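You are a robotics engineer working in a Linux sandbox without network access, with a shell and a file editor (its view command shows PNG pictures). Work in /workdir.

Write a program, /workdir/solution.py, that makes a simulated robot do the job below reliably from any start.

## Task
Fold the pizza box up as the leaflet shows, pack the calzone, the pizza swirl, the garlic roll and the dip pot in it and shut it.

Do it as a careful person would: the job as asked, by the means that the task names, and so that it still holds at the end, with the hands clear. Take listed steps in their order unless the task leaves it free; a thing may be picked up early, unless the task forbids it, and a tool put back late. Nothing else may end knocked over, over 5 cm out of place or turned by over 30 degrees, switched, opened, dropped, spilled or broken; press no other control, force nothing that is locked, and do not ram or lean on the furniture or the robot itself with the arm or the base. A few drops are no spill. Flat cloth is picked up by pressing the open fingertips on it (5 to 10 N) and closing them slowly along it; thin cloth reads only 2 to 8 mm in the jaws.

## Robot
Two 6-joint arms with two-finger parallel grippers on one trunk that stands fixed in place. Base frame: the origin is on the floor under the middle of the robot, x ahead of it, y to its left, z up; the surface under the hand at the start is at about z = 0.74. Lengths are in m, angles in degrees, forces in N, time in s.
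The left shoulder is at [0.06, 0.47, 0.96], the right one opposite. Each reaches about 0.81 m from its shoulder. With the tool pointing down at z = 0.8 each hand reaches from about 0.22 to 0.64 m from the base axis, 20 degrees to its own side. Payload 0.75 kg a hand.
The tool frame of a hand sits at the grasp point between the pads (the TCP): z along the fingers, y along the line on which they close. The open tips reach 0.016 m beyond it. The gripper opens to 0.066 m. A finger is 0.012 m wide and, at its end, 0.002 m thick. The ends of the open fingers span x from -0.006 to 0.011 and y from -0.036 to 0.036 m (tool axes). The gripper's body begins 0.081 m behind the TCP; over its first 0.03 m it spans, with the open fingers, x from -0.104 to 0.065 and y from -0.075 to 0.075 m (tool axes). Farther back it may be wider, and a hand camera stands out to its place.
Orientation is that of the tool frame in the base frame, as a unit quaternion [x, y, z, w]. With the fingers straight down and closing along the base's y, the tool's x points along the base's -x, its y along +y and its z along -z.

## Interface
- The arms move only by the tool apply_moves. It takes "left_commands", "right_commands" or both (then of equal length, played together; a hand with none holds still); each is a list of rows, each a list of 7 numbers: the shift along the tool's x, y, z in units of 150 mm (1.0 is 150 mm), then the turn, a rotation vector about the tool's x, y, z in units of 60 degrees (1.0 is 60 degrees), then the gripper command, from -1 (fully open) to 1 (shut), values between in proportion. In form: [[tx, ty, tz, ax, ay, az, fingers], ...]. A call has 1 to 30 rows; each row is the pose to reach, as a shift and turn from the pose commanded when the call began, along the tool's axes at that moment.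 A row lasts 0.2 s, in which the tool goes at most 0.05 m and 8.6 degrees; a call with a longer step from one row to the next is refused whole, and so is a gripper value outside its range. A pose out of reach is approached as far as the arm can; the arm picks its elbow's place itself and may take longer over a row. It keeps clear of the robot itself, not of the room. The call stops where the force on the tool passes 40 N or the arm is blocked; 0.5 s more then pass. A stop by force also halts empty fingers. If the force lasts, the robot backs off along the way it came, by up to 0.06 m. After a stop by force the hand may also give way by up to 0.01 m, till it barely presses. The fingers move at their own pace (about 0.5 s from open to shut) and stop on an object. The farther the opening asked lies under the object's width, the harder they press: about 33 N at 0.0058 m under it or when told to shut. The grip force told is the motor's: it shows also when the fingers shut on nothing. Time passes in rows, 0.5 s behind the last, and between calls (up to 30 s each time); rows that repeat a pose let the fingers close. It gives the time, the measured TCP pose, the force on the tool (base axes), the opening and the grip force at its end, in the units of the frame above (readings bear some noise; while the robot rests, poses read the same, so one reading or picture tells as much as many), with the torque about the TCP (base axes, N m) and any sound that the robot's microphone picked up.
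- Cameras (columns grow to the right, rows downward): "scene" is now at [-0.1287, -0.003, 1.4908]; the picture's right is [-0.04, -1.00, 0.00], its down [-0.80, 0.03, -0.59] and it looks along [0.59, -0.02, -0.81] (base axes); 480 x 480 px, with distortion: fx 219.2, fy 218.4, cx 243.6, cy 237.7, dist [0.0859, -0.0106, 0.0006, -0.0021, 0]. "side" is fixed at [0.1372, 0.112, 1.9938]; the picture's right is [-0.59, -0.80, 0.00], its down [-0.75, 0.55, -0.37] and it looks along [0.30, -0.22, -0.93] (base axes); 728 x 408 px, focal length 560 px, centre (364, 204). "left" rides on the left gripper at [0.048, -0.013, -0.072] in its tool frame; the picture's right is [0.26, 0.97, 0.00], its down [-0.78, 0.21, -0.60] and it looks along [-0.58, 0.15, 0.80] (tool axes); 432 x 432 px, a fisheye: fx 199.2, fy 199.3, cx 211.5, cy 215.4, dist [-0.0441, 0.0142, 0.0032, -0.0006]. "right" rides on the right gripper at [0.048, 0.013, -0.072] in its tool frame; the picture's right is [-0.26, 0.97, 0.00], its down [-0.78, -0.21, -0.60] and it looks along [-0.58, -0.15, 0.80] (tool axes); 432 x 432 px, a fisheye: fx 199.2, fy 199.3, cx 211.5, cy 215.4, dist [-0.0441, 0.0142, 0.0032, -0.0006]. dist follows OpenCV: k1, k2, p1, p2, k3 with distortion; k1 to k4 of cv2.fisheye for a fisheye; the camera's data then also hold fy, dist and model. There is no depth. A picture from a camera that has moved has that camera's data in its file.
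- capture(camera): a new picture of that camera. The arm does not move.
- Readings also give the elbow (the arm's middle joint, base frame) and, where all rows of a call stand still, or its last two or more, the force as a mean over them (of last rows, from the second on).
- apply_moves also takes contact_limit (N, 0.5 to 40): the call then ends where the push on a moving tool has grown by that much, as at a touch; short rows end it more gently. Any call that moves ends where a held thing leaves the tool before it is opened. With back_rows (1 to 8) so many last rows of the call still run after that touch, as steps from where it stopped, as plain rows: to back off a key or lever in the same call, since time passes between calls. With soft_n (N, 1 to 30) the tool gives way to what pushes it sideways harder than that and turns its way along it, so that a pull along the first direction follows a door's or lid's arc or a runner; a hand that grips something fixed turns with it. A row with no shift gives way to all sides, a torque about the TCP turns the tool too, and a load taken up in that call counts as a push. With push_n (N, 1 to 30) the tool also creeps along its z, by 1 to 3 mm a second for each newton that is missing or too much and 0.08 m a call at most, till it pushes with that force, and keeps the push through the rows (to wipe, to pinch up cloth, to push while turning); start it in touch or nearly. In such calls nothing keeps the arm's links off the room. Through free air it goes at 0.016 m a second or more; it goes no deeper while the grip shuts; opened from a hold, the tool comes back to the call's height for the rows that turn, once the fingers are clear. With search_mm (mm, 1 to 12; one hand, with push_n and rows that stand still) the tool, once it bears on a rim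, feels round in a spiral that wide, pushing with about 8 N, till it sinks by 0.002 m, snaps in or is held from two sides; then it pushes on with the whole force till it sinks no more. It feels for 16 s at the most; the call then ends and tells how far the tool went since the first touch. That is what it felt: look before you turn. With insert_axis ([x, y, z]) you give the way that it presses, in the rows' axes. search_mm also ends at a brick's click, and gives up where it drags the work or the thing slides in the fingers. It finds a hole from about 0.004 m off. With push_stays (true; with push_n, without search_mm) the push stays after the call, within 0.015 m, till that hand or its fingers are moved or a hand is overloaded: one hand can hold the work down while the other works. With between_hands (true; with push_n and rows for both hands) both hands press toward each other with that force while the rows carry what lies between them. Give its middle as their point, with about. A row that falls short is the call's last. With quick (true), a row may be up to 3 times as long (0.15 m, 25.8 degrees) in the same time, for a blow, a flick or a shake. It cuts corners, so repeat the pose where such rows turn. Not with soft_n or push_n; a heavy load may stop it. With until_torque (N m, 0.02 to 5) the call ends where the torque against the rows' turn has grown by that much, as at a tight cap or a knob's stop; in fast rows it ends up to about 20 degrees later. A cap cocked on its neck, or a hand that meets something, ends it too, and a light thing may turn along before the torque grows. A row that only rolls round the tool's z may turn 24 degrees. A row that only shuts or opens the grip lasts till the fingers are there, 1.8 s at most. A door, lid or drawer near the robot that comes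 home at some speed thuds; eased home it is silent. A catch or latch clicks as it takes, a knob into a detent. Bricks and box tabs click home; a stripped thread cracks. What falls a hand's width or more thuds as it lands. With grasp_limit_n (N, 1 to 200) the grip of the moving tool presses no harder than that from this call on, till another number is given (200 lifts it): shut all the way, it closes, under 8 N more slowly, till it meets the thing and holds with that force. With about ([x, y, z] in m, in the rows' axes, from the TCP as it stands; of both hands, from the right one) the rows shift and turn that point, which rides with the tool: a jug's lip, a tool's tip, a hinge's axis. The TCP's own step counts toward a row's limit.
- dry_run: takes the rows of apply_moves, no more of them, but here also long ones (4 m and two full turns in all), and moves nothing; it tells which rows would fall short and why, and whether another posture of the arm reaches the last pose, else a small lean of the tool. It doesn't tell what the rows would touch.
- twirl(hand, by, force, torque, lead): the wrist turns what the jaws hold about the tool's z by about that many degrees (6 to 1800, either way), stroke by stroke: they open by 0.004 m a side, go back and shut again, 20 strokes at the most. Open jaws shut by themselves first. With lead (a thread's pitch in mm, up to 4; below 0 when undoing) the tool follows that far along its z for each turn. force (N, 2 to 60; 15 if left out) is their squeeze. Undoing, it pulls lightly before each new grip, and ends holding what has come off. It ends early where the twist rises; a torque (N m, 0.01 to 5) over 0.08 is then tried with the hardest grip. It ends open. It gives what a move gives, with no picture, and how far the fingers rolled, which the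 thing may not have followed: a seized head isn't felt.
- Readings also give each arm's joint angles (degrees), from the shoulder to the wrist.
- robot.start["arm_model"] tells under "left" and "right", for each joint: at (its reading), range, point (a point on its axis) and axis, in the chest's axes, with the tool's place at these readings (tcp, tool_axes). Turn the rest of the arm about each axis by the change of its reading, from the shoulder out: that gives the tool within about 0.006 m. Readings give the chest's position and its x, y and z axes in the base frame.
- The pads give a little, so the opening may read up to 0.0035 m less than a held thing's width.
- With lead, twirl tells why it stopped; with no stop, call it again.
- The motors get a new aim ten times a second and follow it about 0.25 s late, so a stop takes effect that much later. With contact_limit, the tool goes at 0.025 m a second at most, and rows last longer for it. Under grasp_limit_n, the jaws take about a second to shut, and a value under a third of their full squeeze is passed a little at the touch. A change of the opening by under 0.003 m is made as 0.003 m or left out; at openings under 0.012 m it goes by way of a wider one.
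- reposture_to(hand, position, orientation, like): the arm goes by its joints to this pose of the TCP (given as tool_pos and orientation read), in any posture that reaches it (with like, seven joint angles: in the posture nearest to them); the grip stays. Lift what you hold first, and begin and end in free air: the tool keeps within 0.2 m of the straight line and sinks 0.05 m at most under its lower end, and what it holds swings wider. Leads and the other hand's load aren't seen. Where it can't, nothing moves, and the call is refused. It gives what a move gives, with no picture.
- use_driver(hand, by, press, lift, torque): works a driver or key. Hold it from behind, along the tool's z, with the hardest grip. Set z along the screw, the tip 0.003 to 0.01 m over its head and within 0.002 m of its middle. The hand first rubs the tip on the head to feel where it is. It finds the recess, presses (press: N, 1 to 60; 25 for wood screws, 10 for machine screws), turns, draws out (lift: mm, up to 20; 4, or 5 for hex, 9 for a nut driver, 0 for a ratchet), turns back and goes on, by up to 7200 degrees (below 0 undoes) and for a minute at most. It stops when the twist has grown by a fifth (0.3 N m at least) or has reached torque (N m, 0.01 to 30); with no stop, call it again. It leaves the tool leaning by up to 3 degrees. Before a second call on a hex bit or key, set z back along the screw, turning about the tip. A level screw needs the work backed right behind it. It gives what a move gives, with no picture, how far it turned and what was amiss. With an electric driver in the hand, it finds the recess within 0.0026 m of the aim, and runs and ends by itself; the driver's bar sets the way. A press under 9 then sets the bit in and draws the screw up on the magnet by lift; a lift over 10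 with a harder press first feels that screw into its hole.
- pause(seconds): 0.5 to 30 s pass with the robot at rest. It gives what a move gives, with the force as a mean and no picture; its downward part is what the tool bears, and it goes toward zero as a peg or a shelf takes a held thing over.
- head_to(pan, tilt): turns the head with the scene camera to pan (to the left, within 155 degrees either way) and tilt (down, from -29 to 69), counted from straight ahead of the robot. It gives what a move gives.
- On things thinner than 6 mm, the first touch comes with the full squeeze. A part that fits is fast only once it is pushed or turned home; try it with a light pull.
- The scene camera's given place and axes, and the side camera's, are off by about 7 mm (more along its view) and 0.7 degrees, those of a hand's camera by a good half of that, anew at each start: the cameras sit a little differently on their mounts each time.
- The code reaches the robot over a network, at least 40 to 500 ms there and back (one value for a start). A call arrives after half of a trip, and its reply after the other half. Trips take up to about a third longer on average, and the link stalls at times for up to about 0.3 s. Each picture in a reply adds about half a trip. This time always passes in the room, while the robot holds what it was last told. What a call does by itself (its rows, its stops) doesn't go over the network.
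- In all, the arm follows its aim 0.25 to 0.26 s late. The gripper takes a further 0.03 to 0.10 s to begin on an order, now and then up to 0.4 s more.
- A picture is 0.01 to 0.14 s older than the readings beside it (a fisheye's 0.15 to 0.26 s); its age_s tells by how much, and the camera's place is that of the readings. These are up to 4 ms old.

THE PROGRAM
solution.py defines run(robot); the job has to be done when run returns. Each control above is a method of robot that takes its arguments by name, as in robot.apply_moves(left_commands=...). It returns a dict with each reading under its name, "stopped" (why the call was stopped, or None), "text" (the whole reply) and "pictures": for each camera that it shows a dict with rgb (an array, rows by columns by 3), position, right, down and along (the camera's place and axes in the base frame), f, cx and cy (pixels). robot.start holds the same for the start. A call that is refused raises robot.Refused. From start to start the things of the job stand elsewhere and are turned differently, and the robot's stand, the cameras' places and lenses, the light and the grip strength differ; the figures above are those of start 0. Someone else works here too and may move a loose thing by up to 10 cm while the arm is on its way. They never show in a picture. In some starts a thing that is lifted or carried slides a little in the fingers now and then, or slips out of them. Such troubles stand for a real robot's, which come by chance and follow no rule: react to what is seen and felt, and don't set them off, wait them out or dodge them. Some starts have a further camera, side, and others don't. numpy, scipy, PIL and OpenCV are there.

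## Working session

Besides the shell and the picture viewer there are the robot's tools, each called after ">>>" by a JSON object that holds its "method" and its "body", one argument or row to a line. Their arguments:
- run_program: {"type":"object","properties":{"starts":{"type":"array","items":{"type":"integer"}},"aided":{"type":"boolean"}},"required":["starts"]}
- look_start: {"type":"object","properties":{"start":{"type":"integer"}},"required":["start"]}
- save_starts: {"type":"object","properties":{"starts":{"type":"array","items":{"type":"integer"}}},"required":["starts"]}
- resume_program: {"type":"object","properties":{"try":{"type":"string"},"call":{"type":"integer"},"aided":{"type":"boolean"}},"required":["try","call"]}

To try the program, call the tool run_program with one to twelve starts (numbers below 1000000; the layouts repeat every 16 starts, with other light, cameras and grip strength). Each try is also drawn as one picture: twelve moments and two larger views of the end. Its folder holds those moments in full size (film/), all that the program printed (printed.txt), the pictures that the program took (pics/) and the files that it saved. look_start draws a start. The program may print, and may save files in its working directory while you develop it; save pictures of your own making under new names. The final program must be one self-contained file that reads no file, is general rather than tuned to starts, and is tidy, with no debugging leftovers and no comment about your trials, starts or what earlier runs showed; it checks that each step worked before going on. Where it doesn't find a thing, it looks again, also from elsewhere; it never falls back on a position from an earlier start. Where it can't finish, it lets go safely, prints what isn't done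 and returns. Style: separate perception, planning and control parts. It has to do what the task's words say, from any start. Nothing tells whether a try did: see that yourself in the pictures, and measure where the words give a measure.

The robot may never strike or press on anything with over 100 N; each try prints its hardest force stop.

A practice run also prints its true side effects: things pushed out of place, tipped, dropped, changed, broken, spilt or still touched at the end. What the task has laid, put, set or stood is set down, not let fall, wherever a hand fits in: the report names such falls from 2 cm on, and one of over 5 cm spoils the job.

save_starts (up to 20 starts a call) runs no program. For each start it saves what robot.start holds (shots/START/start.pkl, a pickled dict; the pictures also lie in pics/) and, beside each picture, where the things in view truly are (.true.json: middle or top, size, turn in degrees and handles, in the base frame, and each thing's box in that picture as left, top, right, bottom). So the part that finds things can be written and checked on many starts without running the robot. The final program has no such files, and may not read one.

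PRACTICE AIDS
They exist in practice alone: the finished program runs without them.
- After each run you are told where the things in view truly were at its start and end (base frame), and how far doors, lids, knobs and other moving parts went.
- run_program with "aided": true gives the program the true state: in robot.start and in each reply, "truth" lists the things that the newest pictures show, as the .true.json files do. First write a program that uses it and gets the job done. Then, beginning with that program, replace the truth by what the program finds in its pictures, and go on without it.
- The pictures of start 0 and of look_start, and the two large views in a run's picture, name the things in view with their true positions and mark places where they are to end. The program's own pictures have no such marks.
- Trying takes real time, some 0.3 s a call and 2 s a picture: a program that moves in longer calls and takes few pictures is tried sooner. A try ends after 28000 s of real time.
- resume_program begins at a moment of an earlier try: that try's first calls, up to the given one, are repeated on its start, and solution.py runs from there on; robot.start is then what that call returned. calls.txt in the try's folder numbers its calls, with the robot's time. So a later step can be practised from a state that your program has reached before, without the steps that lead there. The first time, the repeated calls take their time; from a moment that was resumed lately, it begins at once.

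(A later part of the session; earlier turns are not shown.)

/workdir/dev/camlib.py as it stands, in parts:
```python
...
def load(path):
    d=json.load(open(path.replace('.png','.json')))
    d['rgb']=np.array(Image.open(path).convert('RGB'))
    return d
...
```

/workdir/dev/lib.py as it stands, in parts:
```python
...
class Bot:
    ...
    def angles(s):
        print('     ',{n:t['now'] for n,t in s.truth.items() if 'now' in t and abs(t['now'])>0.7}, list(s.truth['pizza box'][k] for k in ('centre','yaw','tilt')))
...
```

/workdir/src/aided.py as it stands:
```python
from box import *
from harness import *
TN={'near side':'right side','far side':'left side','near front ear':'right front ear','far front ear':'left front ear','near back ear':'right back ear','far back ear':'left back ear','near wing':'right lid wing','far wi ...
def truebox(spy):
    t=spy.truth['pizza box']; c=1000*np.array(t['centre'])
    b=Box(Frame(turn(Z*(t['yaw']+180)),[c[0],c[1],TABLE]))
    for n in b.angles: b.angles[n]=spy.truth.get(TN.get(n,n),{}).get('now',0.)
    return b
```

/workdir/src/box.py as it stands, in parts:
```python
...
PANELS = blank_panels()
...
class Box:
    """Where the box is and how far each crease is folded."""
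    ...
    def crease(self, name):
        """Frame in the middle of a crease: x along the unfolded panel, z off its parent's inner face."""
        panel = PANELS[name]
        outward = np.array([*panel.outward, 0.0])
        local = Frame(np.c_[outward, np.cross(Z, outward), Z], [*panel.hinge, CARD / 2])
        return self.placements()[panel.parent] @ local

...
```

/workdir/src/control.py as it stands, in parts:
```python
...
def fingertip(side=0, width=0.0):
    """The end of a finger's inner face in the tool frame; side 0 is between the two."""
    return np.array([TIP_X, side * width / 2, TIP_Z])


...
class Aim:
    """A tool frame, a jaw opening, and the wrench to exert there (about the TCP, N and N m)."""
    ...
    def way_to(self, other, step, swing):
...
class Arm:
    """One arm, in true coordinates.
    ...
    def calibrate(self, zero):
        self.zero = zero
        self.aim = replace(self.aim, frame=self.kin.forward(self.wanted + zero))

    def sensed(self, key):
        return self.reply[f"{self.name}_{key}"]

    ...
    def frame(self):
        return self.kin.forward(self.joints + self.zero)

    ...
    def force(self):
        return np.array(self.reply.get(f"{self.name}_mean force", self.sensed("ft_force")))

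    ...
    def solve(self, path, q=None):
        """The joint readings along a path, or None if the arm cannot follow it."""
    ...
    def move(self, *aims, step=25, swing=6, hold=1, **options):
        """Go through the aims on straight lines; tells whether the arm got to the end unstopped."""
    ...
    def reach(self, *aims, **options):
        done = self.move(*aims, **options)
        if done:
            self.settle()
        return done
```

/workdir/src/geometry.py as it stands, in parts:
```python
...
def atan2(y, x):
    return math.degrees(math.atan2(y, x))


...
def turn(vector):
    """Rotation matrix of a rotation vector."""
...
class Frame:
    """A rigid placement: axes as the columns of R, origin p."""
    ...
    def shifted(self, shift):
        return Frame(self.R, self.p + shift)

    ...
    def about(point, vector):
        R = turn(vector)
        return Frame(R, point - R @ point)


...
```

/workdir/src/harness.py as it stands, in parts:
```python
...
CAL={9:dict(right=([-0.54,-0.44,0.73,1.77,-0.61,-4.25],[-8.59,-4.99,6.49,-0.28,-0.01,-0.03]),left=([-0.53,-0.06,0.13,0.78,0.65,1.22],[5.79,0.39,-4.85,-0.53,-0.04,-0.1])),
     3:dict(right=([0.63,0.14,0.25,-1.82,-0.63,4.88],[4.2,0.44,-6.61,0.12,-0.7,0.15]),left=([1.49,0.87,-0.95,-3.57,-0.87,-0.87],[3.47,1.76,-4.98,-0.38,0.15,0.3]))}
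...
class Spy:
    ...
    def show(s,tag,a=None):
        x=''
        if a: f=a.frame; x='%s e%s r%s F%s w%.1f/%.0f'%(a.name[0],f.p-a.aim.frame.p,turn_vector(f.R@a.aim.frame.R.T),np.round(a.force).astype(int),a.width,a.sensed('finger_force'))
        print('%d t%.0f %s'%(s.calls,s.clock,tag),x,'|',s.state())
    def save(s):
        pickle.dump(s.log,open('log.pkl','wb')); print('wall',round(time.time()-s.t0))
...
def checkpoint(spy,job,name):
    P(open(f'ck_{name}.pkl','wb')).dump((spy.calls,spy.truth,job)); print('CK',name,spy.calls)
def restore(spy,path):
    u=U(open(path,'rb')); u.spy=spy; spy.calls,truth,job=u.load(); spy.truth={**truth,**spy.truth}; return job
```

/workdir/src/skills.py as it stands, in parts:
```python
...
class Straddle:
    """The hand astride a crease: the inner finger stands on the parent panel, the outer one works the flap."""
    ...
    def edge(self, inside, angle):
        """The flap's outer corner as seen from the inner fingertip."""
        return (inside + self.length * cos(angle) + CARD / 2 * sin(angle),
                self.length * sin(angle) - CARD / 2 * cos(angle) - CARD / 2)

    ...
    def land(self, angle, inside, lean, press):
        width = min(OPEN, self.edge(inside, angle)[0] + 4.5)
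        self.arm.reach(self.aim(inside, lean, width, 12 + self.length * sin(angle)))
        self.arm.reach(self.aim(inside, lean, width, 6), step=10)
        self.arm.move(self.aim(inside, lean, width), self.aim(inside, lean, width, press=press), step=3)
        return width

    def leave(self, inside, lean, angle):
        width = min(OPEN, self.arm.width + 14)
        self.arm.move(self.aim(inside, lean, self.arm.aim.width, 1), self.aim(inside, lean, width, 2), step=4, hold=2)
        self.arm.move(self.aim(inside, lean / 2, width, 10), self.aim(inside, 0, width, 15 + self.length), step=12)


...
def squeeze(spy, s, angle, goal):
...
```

View /workdir/start0/pics/000_scene.png

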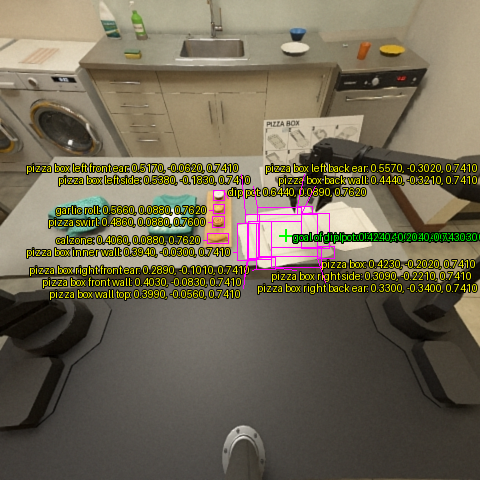

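View /workdir/start0/pics/000_side.png

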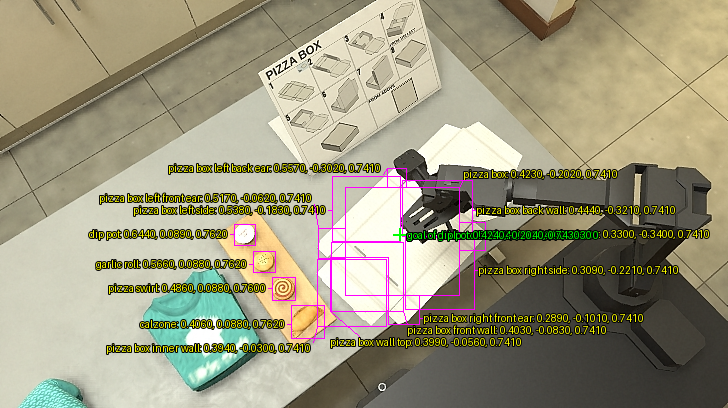

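```bash
cd /workdir; cat dev/camlib.py dev/flatfit.py dev/model.py dev/mont.py; cat /tmp/c1.py /tmp/c2.py; cat shots/0/pics/000_scene.true.json | head -c 2500; ls shots/0 shots/0/pics pics
```

```text
import numpy as np, cv2, json
from PIL import Image
def load(path):
    d=json.load(open(path.replace('.png','.json')))
    d['rgb']=np.array(Image.open(path).convert('RGB'))
    return d
def project(c,P):
    P=np.asarray(P,float); sh=P.shape[:-1]
    Q=(P.reshape(-1,3)-np.array(c['position']))@np.array([c['right'],c['down'],c['along']]).T
    m=c.get('model'); f=c['f']; fy=c.get('fy',f)
    if m=='fisheye':
        r=np.hypot(Q[:,0],Q[:,1])+1e-12; th=np.arctan2(r,Q[:,2]); k=c['dist']
        td=th*(1+k[0]*th**2+k[1]*th**4+k[2]*th**6+k[3]*th**8)
        x=Q[:,0]/r*td; y=Q[:,1]/r*td
    else:
        x=Q[:,0]/Q[:,2]; y=Q[:,1]/Q[:,2]
        if m=='radial':
            k1,k2,p1,p2,k3=c['dist']; r2=x*x+y*y; g=1+k1*r2+k2*r2**2+k3*r2**3
            x,y=x*g+2*p1*x*y+p2*(r2+2*x*x), y*g+p1*(r2+2*y*y)+2*p2*x*y
    return np.stack([f*x+c['cx'],fy*y+c['cy']],-1).reshape(sh+(2,))
def rectify(c,centre,yaw,z,ur,vr,res):
    # columns: -v ; rows: -u
    u=np.arange(ur[1],ur[0],-res); v=np.arange(vr[1],vr[0],-res)
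    U,V=np.meshgrid(u,v,indexing='ij')
    cs,sn=np.cos(yaw),np.sin(yaw)
    P=np.stack([centre[0]+cs*U-sn*V,centre[1]+sn*U+cs*V,np.full_like(U,z)],-1)
    m=project(c,P).astype(np.float32)
    return cv2.remap(c['rgb'],m[...,0],m[...,1],cv2.INTER_CUBIC)
def rays(c,uv):
    uv=np.asarray(uv,float).reshape(-1,2); f=c['f']; fy=c.get('fy',f)
    x=(uv[:,0]-c['cx'])/f; y=(uv[:,1]-c['cy'])/fy
    if c.get('model')=='fisheye':
        td=np.hypot(x,y)+1e-12; th=td.copy(); k=c['dist']
        for _ in range(8): th=td/(1+k[0]*th**2+k[1]*th**4+k[2]*th**6+k[3]*th**8)
        d=np.c_[x/td*np.sin(th),y/td*np.sin(th),np.cos(th)]
    else:
        if c.get('model')=='radial':
            p=cv2.undistortPoints(np.c_[x,y][:,None],np.eye(3),np.array(c['dist'],float))[:,0]; x,y=p.T
        d=np.c_[x,y,np.ones_like(x)]
    return d@np.array([c['right'],c['down'],c['along']])
import numpy as np, cv2
from kin import *
from camlib import project
from model import *
from scipy.ndimage import map_coordinates
HALF=[(0,198.5),(34,198.5),(35,201.2),(66,201.2),(67,198.5),(87,198.5),(87.5,153),None,(94.3,152),(128,152),(138.2,133),(138.2,93),None,(139.6,93),(139.6,-93),None,(138.2,-93),(138.2,-129),(128,-147),(100,-147),None,(103,-156.5),(112,-166),(120,-178),(126,-193),(126,-306),(88,-320),None,(81,-328),(69,-367),(0,-367)]
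def samples(step=4):
    P=[];T=[];K=[]
    def add(a,b,k):
        a=np.array(a,float);b=np.array(b,float);L=np.linalg.norm(b-a)
        if L<5: return
        n=max(1,int(L/step))
        for s in (np.arange(n)+.5)/n:
            p=a+(b-a)*s;t=(b-a)/L
            P.append(p);T.append(t);K.append(k)
            P.append(p*[-1,1]);T.append(t*[1,-1]);K.append(k)
    for a,b in zip(HALF,HALF[1:]):
        if a and b: add(a,b,0)   # card lies to the right of the way
    add((93.4,95),(93.4,143),1); add((93,-95),(93,-143),1)
    return np.c_[np.array(P)*MM,np.full(len(P),T2)],np.c_[T,np.zeros(len(T))],np.array(K)
S=samples()
def moved(pic,x):
    R=rv(x[3:]); c=dict(pic); c['position']=np.array(pic['position'])+x[:3]
    for k in ('right','down','along'): c[k]=R@np.array(pic[k])
    return c
def fit(pic,Rb,tb,x0=None,ranges=(14,10,7,4,3,2.5,2.5)):
    g=pic['rgb'].astype(np.float32).mean(2)
    dark=cv2.dilate(cv2.morphologyEx((g<70).astype(np.uint8),cv2.MORPH_OPEN,np.ones((5,5),np.uint8)),np.ones((9,9),np.uint8)) if pic.get('model')=='fisheye' else np.zeros(g.shape,np.uint8)
    g=cv2.GaussianBlur(g,(0,0),0.7)
    P=S[0]@Rb.T+tb; T=S[1]@Rb.T; N=np.cross(T,[0,0,1.]); K=S[2]
    x=np.zeros(6) if x0 is None else x0.copy()
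    for r in ranges:
        c=moved(pic,x); uv=project(c,P); t=project(c,P+T*1e-3)-uv; t/=np.linalg.norm(t,axis=1)[:,None]
        n=np.c_[-t[:,1],t[:,0]]; n*=np.sign(((project(c,P+N*1e-3)-uv)*n).sum(1))[:,None]
        s=np.arange(-r-2,r+2.01,0.5); Q=uv[:,None]+n[:,None]*s[None,:,None]
        I=map_coordinates(g,[Q[...,1],Q[...,0]],order=1,cval=0); D=map_coordinates(dark,[Q[...,1],Q[...,0]],order=0,cval=1)
        resp=np.where(K[:,None]==0,I[:,5:-3]-I[:,3:-5],np.minimum(I[:,8:],I[:,:-8])-I[:,4:-4])*(D[:,4:-4]==0); ss=s[4:-4]
        j=np.argmax(resp*np.exp(-0.5*(ss/r)**2),1); i=np.arange(len(j)); jj=np.clip(j,1,len(ss)-2)
        a,b_,c_=resp[i,jj-1],resp[i,jj],resp[i,jj+1]
        d=ss[jj]+0.5*np.clip(0.5*(a-c_)/np.minimum(a-2*b_+c_,-1e-6),-1,1)
        ok=(b_>4)&(j==jj)&(D[:,len(s)//2]==0)&((P-c['position'])@c['along']>0)
        J=np.stack([((project(moved(pic,x+e*1e-5),P)-uv)*n).sum(1)/1e-5 for e in np.eye(6)],1)[ok]; d=d[ok]
        W=np.diag(1/np.array([.01]*3+[.05]*3)**2); dx=np.zeros(6)
        for _ in range(8):
            e=d-J@dx; w=1/(1+(e/max(0.4,r/5))**2)
            dx=np.linalg.solve(J.T@(J*w[:,None])+W,J.T@(w*d)-W@x)
        x+=dx
    e=d-J@dx
    global LAST; good=np.abs(e)<0.8; LAST=(P[ok][good],(uv[ok]+n[ok]*d[:,None])[good],n[ok][good])
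    return x,ok.sum(),np.median(np.abs(e))
import numpy as np, cv2
from kin import *
from camlib import project
T2=0.0015
def mir(poly): return [(-u,v) for u,v in poly][::-1]
def sym(half): return list(half)+mir(half)
MM=1e-3
# name: parent, hinge point, axis, outline (mm, counter-clockwise)
_side=[(91.5,-93),(139.6,-93),(139.6,93),(91.5,93)]
_fear=[(94.3,93),(138.2,93),(138.2,133),(128,152),(94.3,152)]
_bear=[(94.3,-147),(128,-147),(138.2,-129),(138.2,-93),(94.3,-93)]
_wing=[(86.2,-321),(126,-306),(126,-193),(120,-178),(112,-166),(103,-156.5),(94,-151),(86.2,-149)]
PANELS={
 'base':(None,None,None,sym([(91.5,-96.5),(91.5,96.5)])),
 'left side':('base',(91.5,0),(0,-1),_side),
 'right side':('base',(-91.5,0),(0,1),mir(_side)),
 'left front ear':('left side',(0,93),(1,0),_fear),
 'right front ear':('right side',(0,93),(1,0),mir(_fear)),
 'left back ear':('left side',(0,-93),(-1,0),_bear),
 'right back ear':('right side',(0,-93),(-1,0),mir(_bear)),
 'front wall':('base',(0,96.5),(1,0),sym([(92.5,96.5),(92.5,144.7)])),
 'wall top':('front wall',(0,144.7),(1,0),sym([(89,144.7),(89,151.3)])),
 'inner wall':('wall top',(0,151.3),(1,0),sym([(87.5,151.3),(87,198.5),(67,198.5),(66,201.2),(35,201.2),(34,198.5)])),
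 'back wall':('base',(0,-96.5),(-1,0),sym([(91.5,-144),(91.5,-96.5)])),
 'lid':('back wall',(0,-144),(-1,0),sym([(86.2,-328),(86.2,-144)])),
 'left lid wing':('lid',(86.2,0),(0,-1),_wing),
 'right lid wing':('lid',(-86.2,0),(0,1),mir(_wing)),
 'flap':('lid',(0,-328),(-1,0),sym([(69,-367),(81,-328)])),
}
SLOT=[(33,88.5),(69,88.5),(69,92.8),(33,92.8)]
def frames(ang):
    F={}
    for n,(par,hp,ax,poly) in PANELS.items():
        if par is None: F[n]=(np.eye(3),np.zeros(3)); continue
        R,t=F[par]; p=np.r_[hp,0]*MM; Rl=rv(np.r_[ax,0]*np.radians(ang.get(n,0.)))
        F[n]=(R@Rl,t+R@(p-Rl@p))
    return F
def draw(pic,Rb,tb,ang,scale=2,w=T2,col=(255,0,0),img=None):
    if img is None: img=cv2.resize(pic['rgb'],None,fx=scale,fy=scale,interpolation=cv2.INTER_CUBIC)
    F=frames(ang)
    polys=[(n,P[3]) for n,P in PANELS.items()]+[('base',SLOT),('base',mir(SLOT))]
    for n,poly in polys:
        P=np.array(poly)*MM; pts=[]
        for a,b in zip(P,np.roll(P,-1,0)):
            k=max(2,int(np.linalg.norm(b-a)/0.003)); pts.append(a+(b-a)*np.arange(k)[:,None]/k)
        P=np.vstack(pts); P=np.c_[P,np.full(len(P),w)]
        W=(P@F[n][0].T+F[n][1])@Rb.T+tb
        d=W-pic['position']; ok=d@np.array(pic['along'])>0.3*np.linalg.norm(d,axis=1)
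        for x,y in (project(pic,W[ok])+0.5)*scale-0.5:
            if 0<=x<img.shape[1]-1 and 0<=y<img.shape[0]-1: img[int(round(y)),int(round(x))]=col; img[int(round(y))+1,int(round(x))]=col
    return img
import sys
from PIL import Image, ImageDraw
def mont(files,out,cols=3,scale=1.0,crop=None):
    ims=[]
    for f in files:
        im=Image.open(f).convert('RGB')
        if crop: im=im.crop(crop)
        im=im.resize((int(im.width*scale),int(im.height*scale)),Image.LANCZOS)
        ImageDraw.Draw(im).text((3,3),f.split('/')[-1],fill=(255,0,0))
        ims.append(im)
    w=max(i.width for i in ims);h=max(i.height for i in ims)
    rows=(len(ims)+cols-1)//cols
    W=Image.new('RGB',(w*min(cols,len(ims)),h*rows))
    for k,im in enumerate(ims): W.paste(im,((k%cols)*w,(k//cols)*h))
    W.save(out)
if __name__=='__main__':
    import argparse
    a=argparse.ArgumentParser(); a.add_argument('files',nargs='+'); a.add_argument('-o',default='/tmp/m.png'); a.add_argument('-c',type=int,default=3); a.add_argument('-s',type=float,default=1); a.add_argument('--crop')
    a=a.parse_args(); mont(a.files,a.o,a.c,a.s,tuple(map(int,a.crop.split(','))) if a.crop else None)
import sys; sys.path.insert(0,'/workdir/dev')
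from lib import *
import flatfit, warnings; warnings.simplefilter('ignore')
np.set_printoptions(precision=1)
for run in sys.argv[1:]:
    L=pickle.load(open(f'runs/{run}/log.pkl','rb')); st=L[0]['r']
    t=[t for t in st['truth'] if t['name']=='pizza box'][0]
    Rb=rot(Z,t['yaw']+180); tb=np.array(t['centre']); tb[2]=0.7415
    out=[]; prev={h:np.array(st[h+'_joint angles'])[IDX] for h in H}; dirs={}
    for e in L:
        if e['kind']=='move':
            last=e['r']; h=e['hands'][0]; q=np.array(last[h+'_joint angles'])[IDX]; k=Kin(st['arm_model'][h]); dq=k.ik(e['cp'][h],e['cR'][h],q)[0]-q
        if e['kind']!='cap': continue
        h=e['cam']; pic=e['r']['pictures'][h]; best=None
        for x0 in [np.zeros(6)]+[np.r_[0,0,0,v*0.06] for v in np.vstack([np.eye(3),-np.eye(3)])]:
            x,n,r=flatfit.fit(pic,Rb,tb,x0,ranges=(20,14,10,7,4,3,2.5,2.5)); sc=len(flatfit.LAST[0])
            if best is None or sc>best[0]: best=(sc,x,r,flatfit.LAST)
            if sc>200 and r<0.25: break
        sc,x,r,obs=best
        p=np.array(last[h+'_tool_pos']); R=Rot.from_quat(last[h+'_orientation']).as_matrix()
        tcp=np.array(pic['position'])+x[:3]+rv(x[3:])@(p-pic['position'])
        print(h[0],sc,'%.2f'%r,'tcp',(tcp-p)*1e3,'rot',np.degrees(x[3:]),'tool',np.degrees(R.T@x[3:]))
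        out.append(dict(h=h,pic={k:v for k,v in pic.items() if k!='rgb'},p=p,R=R,q=q,dq=dq,obs=obs,x=x,sc=sc,r=r))
    pickle.dump((st['arm_model'],tb,out),open(f'/tmp/cal_{run}.pkl','wb'))
import sys; sys.path.insert(0,'/workdir/dev')
from lib import *
from camlib import project
import flatfit
from scipy.optimize import least_squares
np.set_printoptions(precision=2)
def gravity(k,q):
    p,R,J,P=k.fk(q,True); A=J[3:].T
    pts=[((P[1]+P[2])/2,0.8,1),((P[2]+P[4])/2,0.7,2),(P[4]+0.45*(p-P[4]),0.9,4),(P[4]+0.45*(p-P[4])-0.015*R[:,0],0.0,5)]
    t=np.zeros(6)
    for c,m,last in pts:
        for i in range(last+1): t[i]+=A[i]@np.cross(c-P[i],[0,0,-9.81*m])
    return t
for run in sys.argv[1:]:
  am,tb,out=pickle.load(open(f'/tmp/cal_{run}.pkl','rb'))
  for h in ('right','left'):
    k=Kin(am[h]); D=[d for d in out if d['h']==h and d['sc']>100]
    for d in D:
        d['q']=k.ik(d['p'],d['R'],d['q'])[0]; d['g']=gravity(k,d['q']); d['M']=d['R'].T@np.array([d['pic'][a] for a in ('right','down','along')]).T; d['m']=d['R'].T@(d['pic']['position']-d['p'])
    def tp(x,d):
        return k.fk(d['q']+x[:6]+x[15:21]*d['g']+x[21:27]*np.sign(d['dq'])+x[27:33]*(d['q']-k.at)/100)
    def cam(x,d):
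        p,R=tp(x,d); Rb=rot(Z,x[14]+1e-9)@rv(np.radians([x[33],x[34],0])); c=dict(d['pic'])
        c['position']=tb+Rb@(p+R@(d['m']+x[6:9]*1e-3)-tb)+[x[12]*1e-3,x[13]*1e-3,x[35]*1e-3]
        M=Rb@R@rv(np.radians(x[9:12]))@d['M']; c['right'],c['down'],c['along']=M.T
        return c
    def res(x,sig):
        r=[]
        for d in D:
            P,uv,n=d['obs']; r.append(((project(cam(x,d),P[::3])-uv[::3])*n[::3]).sum(1))
        return np.r_[np.concatenate(r),x/sig*0.5]
    base=np.r_[[3]*6,[3]*3,[.4]*3,1,1,.5,[1e-4]*18,[1e-4]*3]
    for name,ch in (('offsets',{}),('+sag',{(15,21):0.5}),('+play',{(21,27):0.5}),('+sag+play',{(15,27):0.5}),('+scale',{(15,33):0.5}),('+base',{(15,27):.5,(12,14):10,(14,15):2,(33,35):1,(35,36):5})):
        sig=base.copy()
        for (a,b_),v in ch.items(): sig[a:b_]=v
        s=least_squares(res,np.zeros(36),args=(sig,),x_scale=sig,max_nfev=8); x=s.x
        E=[]
        for d in D:
            c=cam(x,d); c2=flatfit.moved(d['pic'],d['x']); M=np.array([c[a] for a in ('right','down','along')]).T; M2=np.array([c2[a] for a in ('right','down','along')]).T
            p=tp(x,d)[0]; t=M.T@(p-c['position']); E.append(np.r_[(c2['position']+M2@t-c['position']-M@t)*1e3,np.degrees(logR(M2@M.T))])
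        print(run,h,name,'rms px %.2f'%np.std(s.fun[:-36]),'pose rms',np.std(E,0))
        if name in('+sag+play','+base','offsets'): print('    off',x[:6],'mount',x[6:12],'box',x[12:15],x[33:],'\n    sag',x[15:21],'play',x[21:27])
{"time_s": 0.0, "things": [{"name": "pizza box", "centre": [0.423, -0.202, 0.741], "size": [0.183, 0.193, 0.003], "yaw": -170.0, "tilt": 0, "foot_top_z": [0.74, 0.743], "box": [259, 214, 317, 256]}, {"name": "calzone", "centre": [0.406, 0.088, 0.762], "size": [0.086, 0.042, 0.023], "yaw": -84.0, "tilt": 0, "foot_top_z": [0.75, 0.773], "box": [207, 233, 228, 243]}, {"name": "pizza box inside", "top": [0.424, -0.204, 0.743], "size": [0.156, 0.156], "yaw": -170.0}, {"name": "pizza swirl", "centre": [0.486, 0.088, 0.76], "size": [0.051, 0.051, 0.02], "yaw": -50.0, "tilt": 0, "foot_top_z": [0.75, 0.77], "box": [212, 216, 224, 227]}, {"name": "garlic roll", "centre": [0.566, 0.088, 0.762], "size": [0.049, 0.049, 0.024], "yaw": -90.0, "tilt": 0, "foot_top_z": [0.75, 0.774], "box": [213, 204, 224, 213]}, {"name": "dip pot", "centre": [0.644, 0.089, 0.762], "size": [0.047, 0.047, 0.024], "yaw": -80.0, "tilt": 0, "foot_top_z": [0.75, 0.774], "box": [213, 190, 224, 200]}, {"name": "pizza box right side", "centre": [0.309, -0.221, 0.741], "moves": "turns", "axis": [-0.17, 0.99, 0.0], "pivot": [0.333, -0.217, 0.741], "now": 0.0, "shut_open": [90.0, 0.0], "box": [271, 247, 321, 267]}, {"name": "pizza box right back ear", "centre": [0.33, -0.34, 0.741], "handles": [[0.337, -0.359, 0.741]], "moves": "turns", "axis": [-0.99, -0.17, 0.0], "pivot": [0.324, -0.313, 0.741], "now": 0.0, "shut_open": [90.0, 0.0], "box": [317, 246, 334, 258]}, {"name": "pizza box right front ear", "centre": [0.289, -0.101, 0.741], "handles": [[0.29, -0.078, 0.741]], "moves": "turns",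 "axis": [0.99, 0.17, 0.0], "pivot": [0.293, -0.13, 0.741], "now": -0.0, "shut_open": [90.0, 0.0], "box": [256, 257, 275, 269]}, {"name": "pizza box back wall", "centre": [0.444, -0.321, 0.741], "moves": "turns", "axis": [-0.99, -0.17, 0.0], "pivot": [0.44, -0.297, 0.741], "now": -0.0, "shut_open": [90.0, 0.0], "box": [301, 213, 329, 248]}, {"name": "pizza box front wall", "centre": [0.403, -0.083, 0.741], "moves": "turns", "axis": [0.99, 0.17, 0.0], "pivot": [0.407, -0.107, 0.741], "now": -0.0, "shut_open": [90.0, 0.0], "box": [248, 221, 271, 259]}, {"name": "pizza box wall top", "centre": [0.399, -0.056, 0.741], "moves": "turns", "axis": [0.99, 0.17, 0.0], "pivot": [0.399, -0.06, 0.741], "now": -0.0, "shut_open": [90.0, 0.0], "box": [247, 223, 258, 258]}, {"name": "pizza box left side", "centre": [0.538, -0.183, 0.741], "moves": "turns", "axis": [0.17, -0.99, 0.0], "pivot": [0.514, -0.187, 0.741], "now": 0.0, "shut_pics:

shots/0:
pics
start.pkl

shots/0/pics:
000_left.json
000_left.png
000_left.true.json
000_right.json
000_right.png
000_right.true.json
000_scene.json
000_scene.png
000_scene.true.json
000_side.json
000_side.png
000_side.true.json
```

```bash
cd /workdir; cat > solution.py <<'EOF'
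import sys; sys.path.insert(0,'/workdir/src')
from skills import *
from aided import *
def trial(spy,arm,name,outer,press,grip,push,stepdeg=2.5,top=30):
    b=truebox(spy); L=PANELS[name].length; s=Straddle(arm,b.crease(name),L,outer); inside=min(16,61.5-L)
    lean0=-atan2(3,L+inside+4)
    print('trial',name,press,grip,push,stepdeg)
    width=s.land(0,inside,lean0,12)
    def aim(lean,width):
        a=s.aim(inside,lean,width,height=-1,press=press)
        f=-push*s.crease.R[:,0]; a.wrench=a.wrench+np.r_[f,np.cross(a.frame.R@fingertip(outer,width)/1000,f)]
        return replace(a,width=L+1)
    arm.move(aim(lean0,width),hold=4,grasp_limit_n=grip)
    inside=arm.width-L
    s.crease=s.crease.shifted(s.crease.R[:,0]*(inside-s.inside()))
    out=[]
    def rep():
        th=spy.truth[TN.get(name,name)]['now']+(spy.truth['wall top']['now'] if name=='inner wall' else 0)
        out.append('%.0f:%.1f/%.0f/%.0f'%(th,arm.width-L,arm.sensed('finger_force'),arm.force[2]))
    rep()
    for lean in np.arange(lean0+stepdeg,top+.1,stepdeg):
        ok=arm.move(aim(lean,arm.width),swing=1.3,hold=0); rep()
        if arm.width<L+1.5 or not ok: break
    print('   ',' '.join(out))
    s.leave(inside,lean,20); spy.show('left',arm)
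    return spy.truth[TN.get(name,name)]['now']>2
def run(robot):
    spy=Spy(robot); A={h:Arm(spy,h) for h in('left','right')}
    for h in A: A[h].calibrate(np.array(CAL[9][h][0]))
    spy.capture(camera='side'); R=A['right']
    for name,outer,sd in (('inner wall',1,2.5),('far side',-1,2.5),('near side',1,2.5),('near wing',1,2.5),('far wing',-1,2.5),('flap',-1,2.5)):
        for press,grip,push in ((24,12,3),(26,15,5),(20,9,0)):
            try:
                if trial(spy,R,name,outer,press,grip,push,sd): break
            except Failure as e: print(e); break
    spy.save()
EOF
python3 - <<'EOF'
import sys; sys.path.insert(0,'/workdir/src')
from skills import *
import pickle, json
st=pickle.load(open('/workdir/shots/9/start.pkl','rb'))
class R: start=st
a=Arm(R,'right'); b=Box(Frame(turn(Z*172),[403,-210,740]))
for n in ('inner wall','far side','near side','near wing','far wing','flap'):
    for o in (1,-1):
        s=Straddle(a,b.crease(n),48,o)
        r=[]
        for lean in (0,30):
            q=a.solve(a.aim.way_to(s.aim(13,lean,60),20,5)); r.append(None if q is None else np.round(q[-1]))
        print(n,o,*r)
EOF
```

```text
inner wall 1 [  16.   23.  125.   -0.   32. -156.] [  32.   32.  111.  -26.   60. -123.]
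inner wall -1 [ 16.  23. 124.   0.  33.  24.] [ 31.  32. 110. -26.  61.  57.]
far side 1 [ 50.  27. 117.  -0.  36. -32.] [ 37.  37. 100.  23.  67. -58.]
far side -1 [ 49.  26. 118.   0.  35. 147.] [ 37.  37. 101.  23.  67. 121.]
near side 1 [ 28.  47.  76.   0.  57. 126.] None
near side -1 [ 29.  47.  75.  -0.  58. -53.] [ 38.  37. 101. -47.  29.  -5.]
near wing 1 None None
near wing -1 None None
far wing 1 [ 62.  67.  35.  -0.  78. -20.] None
far wing -1 [ 62.  65.  39.   0.  76. 160.] None
flap 1 None None
flap -1 None None
```

```bash
cd /workdir; python3 - <<'EOF'
import sys; sys.path.insert(0,'/workdir/src')
from skills import *
import pickle, json
st=pickle.load(open('/workdir/shots/9/start.pkl','rb'))
class R: start=st
a=Arm(R,'right'); b=Box(Frame(turn(Z*-8),[403,-210,740]))
for n in ('inner wall','far side','near side','near wing','far wing','flap'):
    for o in (1,-1):
        s=Straddle(a,b.crease(n),48,o)
        r=[]
        for lean in (0,30):
            q=a.solve(a.aim.way_to(s.aim(13,lean,60),20,5)); r.append(None if q is None else np.round(q[-1]))
        print(n,o,*r)
EOF
```

```text
inner wall 1 [49. 58. 54.  0. 68. 57.] [42. 42. 88. 39. 31. 19.]
inner wall -1 [  50.   57.   56.   -0.   67. -122.] [  42.   42.   89.   39.   31. -161.]
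far side 1 [ 28.  47.  76.   0.  57. 126.] None
far side -1 [ 29.  47.  75.  -0.  58. -53.] [ 38.  37. 101. -47.  29.  -5.]
near side 1 [ 50.  27. 117.  -0.  36. -32.] [ 37.  37. 100.  23.  67. -58.]
near side -1 [ 49.  26. 118.   0.  35. 147.] [ 37.  37. 101.  23.  67. 121.]
near wing 1 [  8.  11. 151.  -0.  18. -74.] [  2.  24. 128.   6.  58. -84.]
near wing -1 [  7.  11. 151.   0.  18. 105.] [  2.  24. 128.   6.  58.  95.]
far wing 1 [ -1.  32. 106.   0.  42.  97.] None
far wing -1 [  0.  32. 106.  -0.  42. -82.] [   3.   22.  132. -123.    7.   43.]
flap 1 None [   5.   23.  130.  -44.   44. -129.]
flap -1 [-15.  21. 130.  -0.  29.  -7.] [  5.  24. 129. -44.  44.  50.]
```

```bash
cd /workdir; sed -i "s/if trial(spy,R,name,outer,press,grip,push,sd): break/if trial(spy,R,name,outer,press,grip,push,sd,20 if name=='far wing' else 30): break/" solution.py; grep -n "if trial" solution.py
```

```text
34:                if trial(spy,R,name,outer,press,grip,push,sd,20 if name=='far wing' else 30): break
```

>>> {"method": "run_program", "body": {
  "starts": [9],
  "aided": true
}}

```text
start 9: the program ran to its end; ended at 264 s after 188 calls; force stops 1, the hardest at 40 N; side effects: none; picture: runs/018_start9/film.png
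truly, at the start (base frame, m): pizza box middle [0.403, -0.21, 0.741], turned 172.0 degrees; calzone middle [0.349, 0.12, 0.762], turned -84.0 degrees; pizza box inside top [0.403, -0.211, 0.743], turned 172.0 degrees; pizza swirl middle [0.429, 0.12, 0.76], turned -50.0 degrees; garlic roll middle [0.509, 0.121, 0.762], turned -90.0 degrees; dip pot middle [0.587, 0.122, 0.762], turned -80.0 degrees; cooling board middle [0.469, 0.121, 0.745], turned -90.0 degrees; folded class t-shirt middle [0.426, 0.323, 0.791], turned -90.0 degrees; pizza box right front ear middle [0.307, -0.072, 0.741], turned to -0.0 degrees (shut 90.0, open 0.0); folded class t-shirt middle [0.428, 0.33, 0.771], turned -89.0 degrees; pizza box right side middle [0.289, -0.193, 0.741], turned to 0.0 degrees (shut 90.0, open 0.0); pizza box inner wall middle [0.429, -0.036, 0.741], turned to 0.0 degrees (shut 90.0, open 0.0); folded class t-shirt middle [0.416, 0.324, 0.75], turned -91.0 degrees; pizza box wall top middle [0.425, -0.063, 0.741], turned to -0.0 degrees (shut 90.0, open 0.0); pizza box front wall middle [0.421, -0.09, 0.741], turned to -0.0 degrees (shut 90.0, open 0.0); pizza box right back ear middle [0.272, -0.312, 0.741], turned to 0.0 degrees (shut 90.0, open 0.0)
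truly, at the end (base frame, m): pizza box middle [0.412, -0.229, 0.742], turned 176.0 degrees; calzone middle [0.349, 0.12, 0.762], turned -84.0 degrees; pizza box inside top [0.412, -0.231, 0.743], turned 176.0 degrees; pizza swirl middle [0.429, 0.12, 0.76], turned -50.0 degrees; garlic roll middle [0.509, 0.121, 0.762], turned -90.0 degrees; dip pot middle [0.587, 0.122, 0.762], turned -80.0 degrees; pizza box lid flap middle [0.389, -0.575, 0.743], turned to 3.6 degrees (shut 90.0, open 0.0); pizza box lid middle [0.396, -0.465, 0.741], turned to 0.0 degrees (shut 90.0, open 0.0); pizza box left lid wing middle [0.501, -0.475, 0.744], turned to 8.9 degrees (shut 90.0, open 0.0); pizza box right lid wing middle [0.291, -0.461, 0.746], turned to 12.5 degrees (shut 90.0, open 0.0); pizza box back wall middle [0.404, -0.349, 0.742], turned to -0.0 degrees (shut 90.0, open 0.0); pizza box left back ear middle [0.519, -0.357, 0.744], turned to 0.1 degrees (shut 90.0, open 0.0); pizza box right back ear middle [0.29, -0.341, 0.747], turned to 0.2 degrees (shut 90.0, open 0.0); cooling board middle [0.469, 0.121, 0.745], turned -90.0 degrees; folded class t-shirt middle [0.426, 0.323, 0.791], turned -90.0 degrees; folded class t-shirt middle [0.428, 0.33, 0.771], turned -89.0 degrees
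truly, parts that move: pizza box right front ear turns from 90 (shut) to 0 (open) degrees: -0 at the start, -0 to 0.1 on the way, 0 at the end; pizza box right side turns from 90 (shut) to 0 (open) degrees: 0 at the start, 0 to 37 on the way, 14 at the end; pizza box inner wall turns from 90 (shut) to 0 (open) degrees: 0 at the start, -1.4 to 14.7 on the way, 0.6 at the end; pizza box wall top turns from 90 (shut) to 0 (open) degrees: -0 at the start, -0 to 17.4 on the way, 3.5 at the end; pizza box front wall turns from 90 (shut) to 0 (open) degrees: -0 at the start, -0.2 to 0.7 on the way, 0.3 at the end; pizza box right back ear turns from 90 (shut) to 0 (open) degrees: 0 at the start, 0 to 0.2 on the way, 0.2 at the end; pizza box left front ear turns from 90 (shut) to 0 (open) degrees: -0 at the start, -0 to -0 on the way, 0 at the end; pizza box left side turns from 90 (shut) to 0 (open) degrees: 0 at the start, 0 to 19.8 on the way, 5.3 at the end
/6/17 30:4.1/7/18 32:3.5/6/17
41 t55 left r e[-0.6  0.1 -1.1] r[-0.2  0.1  0.1] F[-11 -13   1] w64.9/0 | IW=-1 WT=2 box 415 -240 742 yaw -3 tilt 0
trial inner wall 20 9 0 2.5
    1:13.7/7/21 4:13.3/7/12 7:13.3/6/11 10:13.0/6/11 13:13.0/5/11 4:3.5/0/10 4:-0.3/0/10
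57 t77 left r e[-0.2 -2.6 -4.9] r[-0.6  0.2 -0. ] F[ 0 -2 -5] w60.9/0 | WT=4 box 413 -242 742 yaw -3 tilt 0
trial far side 24 12 3 2.5
    0:11.1/11/24 3:11.1/10/16 6:10.7/10/14 9:10.7/12/15 12:10.4/11/15 14:10.4/10/14 16:10.0/10/14 1:0.5/0/15
74 t103 left r e[-2.5  2.6 -3.8] r[ 0.6  0.5 -0.1] F[-5 -1 -4] w62.9/0 | WT=4 box 410 -239 741 yaw -4 tilt 0
trial far side 26 15 5 2.5
    1:12.1/14/24 3:11.7/14/16 6:11.7/14/16 8:11.7/14/15 11:11.4/13/17 14:11.1/15/16 16:11.1/14/16 20:10.7/13/17 20:4.6/10/15 5:-0.2/0/16
93 t128 left r e[-0.4  1.3 -1.5] r[ 0.6 -0.2  0.1] F[-12  -5   1] w61.5/0 | WT=4 fS=5 box 397 -232 741 yaw -6 tilt 0
trial near side 24 12 3 2.5
    0:12.8/10/18 3:12.8/10/18 6:12.8/12/16 9:12.4/11/19 12:12.4/11/19 0:-0.5/0/13
108 t151 left r e[ 0.1 -1.   0.1] r[-0.2 -0.3  0. ] F[ 6  5 -4] w61.9/0 | WT=4 fS=5 box 398 -233 741 yaw -6 tilt 0
trial near side 26 15 5 2.5
    0:12.8/13/25 3:12.8/13/26 6:12.8/14/26 9:12.4/14/25 12:12.4/14/25 14:12.1/13/25 17:11.7/15/26 20:11.7/14/27 23:11.4/14/28 26:11.1/15/28 28:10.7/14/30 32:10.4/15/30 34:10.0/14/33 37:9.4/12/34
131 t181 left r e[ 1.3  0.3 -0. ] r[ 0.2 -0.2  0. ] F[ 8  6 -4] w66.0/0 | nS=14 WT=4 fS=5 box 407 -228 741 yaw -3 tilt 0
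trial near wing 24 12 3 2.5
STOP 149 stopped in row 2 (right hand): the force on the tool passed its limit at 40 N (the readings are from after the
    0:16.3/11/21 3:16.0/10/22 6:16.0/12/24 10:15.6/10/26 13:15.6/11/27 16:15.3/12/30 20:14.9/11/30 23:14.6/10/30 26:14.3/11/31 30:13.9/10/34 34:13.2/11/33 12:15.6/0/8
151 t211 left r e[-1.3 -1.8 -0.9] r[-0.5  0.  -0.3] F[ 6 -1 -5] w65.6/0 | nS=14 WT=4 fS=5 nW=12 box 412 -230 742 yaw -3 tilt 0
trial far wing 24 12 3 2.5
    0:11.9/11/23 3:11.9/10/16 6:11.5/10/16 10:11.5/12/16 13:11.2/12/15 16:11.2/11/15 19:10.9/10/15 22:10.5/11/16 26:10.2/11/15 28:9.8/9/16
170 t238 left r e[-0.7 -2.  -1.5] r[-0.2  0.  -0.7] F[-10   2   1] w63.6/0 | nS=14 WT=4 fS=5 fW=9 nW=12 box 409 -229 742 yaw -3 tilt 0
trial flap 24 12 3 2.5
    0:16.1/11/24 4:15.7/11/16 7:15.7/10/14 10:15.4/10/15 13:15.1/13/14 16:15.1/11/13 19:14.7/10/15 3:1.5/0/17 4:0.4/0/25
188 t264 left r e[-0.3 -0.3 -1.8] r[-0.1 -0.1 -0.4] F[-1  1 -6] w53.7/0 | nS=14 WT=4 fS=5 fW=9 nW=12 FL=4 box 412 -229 742 yaw -4 tilt 0
wall 114
```

```bash
cd /workdir; cat >> src/harness.py <<'EOF'
def adopt(robot,start,calls):
    from control import Arm
    st=pickle.load(open(f'/workdir/shots/{start}/start.pkl','rb'))
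    spy=Spy(robot,calls); spy.start={**st,**robot.start,'arm_model':st['arm_model']}
    A={h:Arm(spy,h) for h in('left','right')}
    for h,a in A.items():
        a.calibrate(np.array(CAL[start][h][0])); c=a.commanded
        a.reply=spy.reposture_to(hand=h,position=list(c.p/1000),orientation=list(Rotation.from_matrix(c.R).as_quat()),like=list(a.sensed('joint angles')))
    spy.capture(camera='side')
    return spy,A['left'],A['right']
EOF
cat > solution.py <<'EOF'
import sys; sys.path.insert(0,'/workdir/src')
from skills import *
from aided import *
def now(spy,name): return spy.truth[TN.get(name,name)]['now']
def trial(spy,arm,name,outer,press,grip,push,top=30,wait=0):
    b=truebox(spy); L=PANELS[name].length; s=Straddle(arm,b.crease(name),L,outer); ang=b.angles[name]
    inside=min(16,61.5-s.edge(0,ang)[0]); lean0=-1.5
    print('trial',name,ang,inside)
    width=s.land(ang,inside,lean0,10)
    def aim(lean,width):
        a=s.aim(inside,lean,width,height=-1,press=press)
        f=-push*s.crease.R[:,0]; a.wrench=a.wrench+np.r_[f,np.cross(a.frame.R@fingertip(outer,width)/1000,f)]
        return replace(a,width=width-12)
    out=[]
    def rep(): out.append('%.0f:%.1f/%.0f/%.0f'%(now(spy,name),arm.width,arm.sensed('finger_force'),arm.force[2]))
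    arm.move(aim(lean0,width),hold=4,grasp_limit_n=grip); rep()
    for lean in np.linspace(lean0,top,7)[1:]:
        ok=arm.move(aim(lean,arm.width),swing=2,hold=0); rep()
        if not ok: break
    if wait: arm.reply=spy.pause(seconds=wait); rep()
    print('   ',' '.join(out))
    s.leave(inside,lean,20); spy.show('left',arm)
def run(robot):
    spy,Lf,R=adopt(robot,9,188)
    R.reach(R.aim.shifted(Z*40))
    trial(spy,R,'near side',1,16,10,2,25)
    trial(spy,R,'near side',1,16,10,2,25,10)
    trial(spy,R,'near side',1,16,10,2,30)
    checkpoint(spy,(Lf,R),'a')
    b=truebox(spy); s=Straddle(R,b.crease('near side'),48.1,1)
    squeeze(spy,s,b.angles['near side'],110)
    R.reply=spy.pause(seconds=10); spy.show('wait')
    spy.save()
EOF
```

```text
(no output)
```

>>> {"method": "resume_program", "body": {
  "try": "018_start9",
  "call": 188,
  "aided": true
}}

```text
start 9: the program ran to its end; ended at 396 s after 69 calls; force stops 1, the hardest at 40 N; side effects: none; picture: runs/019_start9/film.png
truly, at the start (base frame, m): pizza box middle [0.403, -0.21, 0.741], turned 172.0 degrees; calzone middle [0.349, 0.12, 0.762], turned -84.0 degrees; pizza box inside top [0.403, -0.211, 0.743], turned 172.0 degrees; pizza swirl middle [0.429, 0.12, 0.76], turned -50.0 degrees; garlic roll middle [0.509, 0.121, 0.762], turned -90.0 degrees; dip pot middle [0.587, 0.122, 0.762], turned -80.0 degrees; cooling board middle [0.469, 0.121, 0.745], turned -90.0 degrees; folded class t-shirt middle [0.426, 0.323, 0.791], turned -90.0 degrees; pizza box right front ear middle [0.307, -0.072, 0.741], turned to -0.0 degrees (shut 90.0, open 0.0); folded class t-shirt middle [0.428, 0.33, 0.771], turned -89.0 degrees; pizza box right side middle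 [0.289, -0.193, 0.741], turned to 0.0 degrees (shut 90.0, open 0.0); pizza box inner wall middle [0.429, -0.036, 0.741], turned to 0.0 degrees (shut 90.0, open 0.0); folded class t-shirt middle [0.416, 0.324, 0.75], turned -91.0 degrees; pizza box wall top middle [0.425, -0.063, 0.741], turned to -0.0 degrees (shut 90.0, open 0.0); pizza box front wall middle [0.421, -0.09, 0.741], turned to -0.0 degrees (shut 90.0, open 0.0); pizza box right back ear middle [0.272, -0.312, 0.741], turned to 0.0 degrees (shut 90.0, open 0.0)
truly, at the end (base frame, m): pizza box middle [0.46, -0.23, 0.742], turned 174.0 degrees; calzone middle [0.349, 0.12, 0.762], turned -84.0 degrees; pizza box inside top [0.459, -0.232, 0.743], turned 174.0 degrees; pizza swirl middle [0.429, 0.12, 0.76], turned -50.0 degrees; garlic roll middle [0.509, 0.121, 0.762], turned -90.0 degrees; dip pot middle [0.587, 0.122, 0.762], turned -80.0 degrees; pizza box right side middle [0.355, -0.219, 0.761], turned to 55.2 degrees (shut 90.0, open 0.0); pizza box right back ear middle [0.343, -0.339, 0.761], turned to 0.2 degrees (shut 90.0, open 0.0); pizza box right front ear middle [0.368, -0.097, 0.761], turned to 0.0 degrees (shut 90.0, open 0.0); pizza box front wall middle [0.472, -0.11, 0.742], turned to -0.0 degrees (shut 90.0, open 0.0); pizza box back wall middle [0.447, -0.35, 0.742], turned to -0.0 degrees (shut 90.0, open 0.0); pizza box wall top middle [0.475, -0.083, 0.742], turned to 3.4 degrees (shut 90.0, open 0.0); pizza box inner wall middle [0.478, -0.056, 0.744], turned to 0.5 degrees (shut 90.0, open 0.0); pizza box left side middle [0.575, -0.242, 0.744], turned to 5.4 degrees (shut 90.0, open 0.0); pizza box right lid wing middle [0.33, -0.457, 0.746], turned to 12.5 degrees (shut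 90.0, open 0.0); pizza box left back ear middle [0.562, -0.362, 0.744], turned to 0.1 degrees (shut 90.0, open 0.0)
truly, parts that move: pizza box right front ear turns from 90 (shut) to 0 (open) degrees: -0 at the start, -0 to 0.1 on the way, 0 at the end; pizza box right side turns from 90 (shut) to 0 (open) degrees: 0 at the start, 0 to 105.7 on the way, 55.2 at the end; pizza box inner wall turns from 90 (shut) to 0 (open) degrees: 0 at the start, -1.4 to 14.7 on the way, 0.5 at the end; pizza box wall top turns from 90 (shut) to 0 (open) degrees: -0 at the start, -0 to 17.4 on the way, 3.4 at the end; pizza box front wall turns from 90 (shut) to 0 (open) degrees: -0 at the start, -0.2 to 0.7 on the way, -0 at the end; pizza box right back ear turns from 90 (shut) to 0 (open) degrees: 0 at the start, 0 to 0.2 on the way, 0.2 at the end; pizza box left front ear turns from 90 (shut) to 0 (open) degrees: -0 at the start, -0 to -0 on the way, 0 at the end; pizza box left side turns from 90 (shut) to 0 (open) degrees: 0 at the start, 0 to 19.8 on the way, 5.4 at the end
trial near side 0.0 13.399999999999999
    11:60.9/8/20 18:60.5/8/21 24:59.8/8/23 28:59.5/8/23 35:58.5/9/23 39:57.8/9/22 45:56.8/8/26
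210 t298 left r e[-1.3 -2.8 -2.3] r[-0.5  0.5  0.1] F[ 6  6 -4] w65.6/0 | FL=4 fW=9 nW=12 nS=20 WT=4 fS=5 box 417 -223 741 yaw -5 tilt 0
trial near side 20.2 15.840538306767556
    20:58.5/8/13 26:57.8/8/17 32:56.8/8/17 38:56.1/8/17 44:55.1/8/19 49:54.1/9/20 55:52.4/8/20 55:52.4/8/20
226 t333 left r e[-1.6 -2.7 -3.5] r[-0.5  0.3 -0.1] F[ 6  6 -5] w66.0/0 | FL=4 fW=9 nW=12 nS=30 WT=4 fS=5 box 426 -224 741 yaw -4 tilt 0
trial near side 30.0 16
    30:56.4/8/14 39:54.4/8/16 47:52.4/8/16 56:50.3/8/18 70:43.5/4/16 88:33.0/0/16 106:21.4/0/18
242 t357 left r e[-1.  -1.5 -1.9] r[-0.   0.1 -0.1] F[ 7  6 -3] w35.7/0 | FL=4 fW=9 nW=12 nS=53 WT=3 fS=5 box 442 -228 741 yaw -5 tilt 0
CK a 242
249 t366 landed r e[-0.6  0.6 -0.8] r[0.1 0.3 0. ] F[-2 -5  6] w40.8/0 | FL=4 fW=9 nW=12 nS=53 WT=3 fS=5 box 442 -228 741 yaw -5 tilt 0
250 t375 squeezed r e[-3.5  1.3 -1.1] r[-0.2  0.4  0.3] F[-7 -4  8] w3.7/4 | FL=4 fW=9 nW=12 nS=84 WT=3 fS=5 box 440 -227 741 yaw -5 tilt 0
251 t377 over r e[-2.5  1.2 -0.7] r[-0.1  0.1  0.2] F[-8 -5  6] w3.7/4 | FL=4 fW=9 nW=12 nS=89 WT=3 fS=5 box 441 -227 741 yaw -5 tilt 0
252 t378 over r e[-1.9  1.4 -0.5] r[-0.   0.1  0.4] F[-8 -4  7] w3.7/4 | FL=4 fW=9 nW=12 nS=95 WT=3 fS=5 box 442 -227 741 yaw -5 tilt 0
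253 t379 over r e[-1.2  1.2 -0.5] r[ 0.1 -0.1  0.4] F[-10  -4   8] w3.4/4 | FL=4 fW=9 nW=12 nS=103 WT=3 fS=5 box 442 -227 741 yaw -5 tilt 0
254 t382 back r e[-0.6  0.  -1.2] r[-0.4  0.5  0.3] F[ 7  5 -4] w3.7/4 | FL=4 fW=9 nW=12 nS=84 WT=3 fS=5 box 443 -228 741 yaw -5 tilt 0
256 t385 left r e[-1.5 -0.8 -3.6] r[-0.4  0.2  0.3] F[ 0 -1 -6] w19.7/0 | FL=4 fW=9 nW=12 nS=55 WT=3 fS=5 box 460 -230 742 yaw -6 tilt 0
257 t395 wait  | FL=4 fW=9 nW=12 nS=55 WT=3 fS=5 box 460 -230 742 yaw -6 tilt 0
wall 72
```

```bash
cd /workdir; cat > solution.py <<'EOF'
import sys; sys.path.insert(0,'/workdir/src')
from skills import *
from aided import *
def sq(spy,arm,name,outer,goal,wait):
    b=truebox(spy); s=Straddle(arm,b.crease(name),48.1,outer); inside=6
    width=s.land(b.angles[name],inside,0,8)
    way=[s.aim(1.5+(inside-1.5)*(w-3)/(width-3),0,w,press=8) for w in np.linspace(width,8,6)[1:]]
    arm.move(*way,replace(s.aim(1.5,0,3,press=8),width=0),hold=3,grasp_limit_n=200); spy.show('squeezed',arm)
    def piv(lean,w=0,h=0):
        a=s.aim(1.5,0,3,height=h); a=Aim(Frame.about(s.crease.p,-s.crease.R[:,1]*lean)@a.frame,w); return a
    arm.move(piv(0,0,3),piv(goal-90,0,3),swing=4); spy.show('over',arm)
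    if wait: arm.reply=spy.pause(seconds=wait); spy.show('held',arm)
    arm.move(piv(-15,0,3),swing=5); spy.show('back',arm)
    arm.move(piv(-15,40,8),hold=3); arm.move(arm.aim.shifted(Z*60)); spy.show('left',arm)
def run(robot):
    spy=Spy(robot); Lf,R=restore(spy,'/workdir/runs/019_start9/ck_a.pkl')
    sq(spy,R,'near side',1,105,30)
    sq(spy,R,'near side',1,105,30)
    sq(spy,R,'near side',1,125,0)
    sq(spy,R,'near side',1,138,0)
    sq(spy,R,'near side',1,138,20)
    spy.save()
EOF
```

```text
(no output)
```

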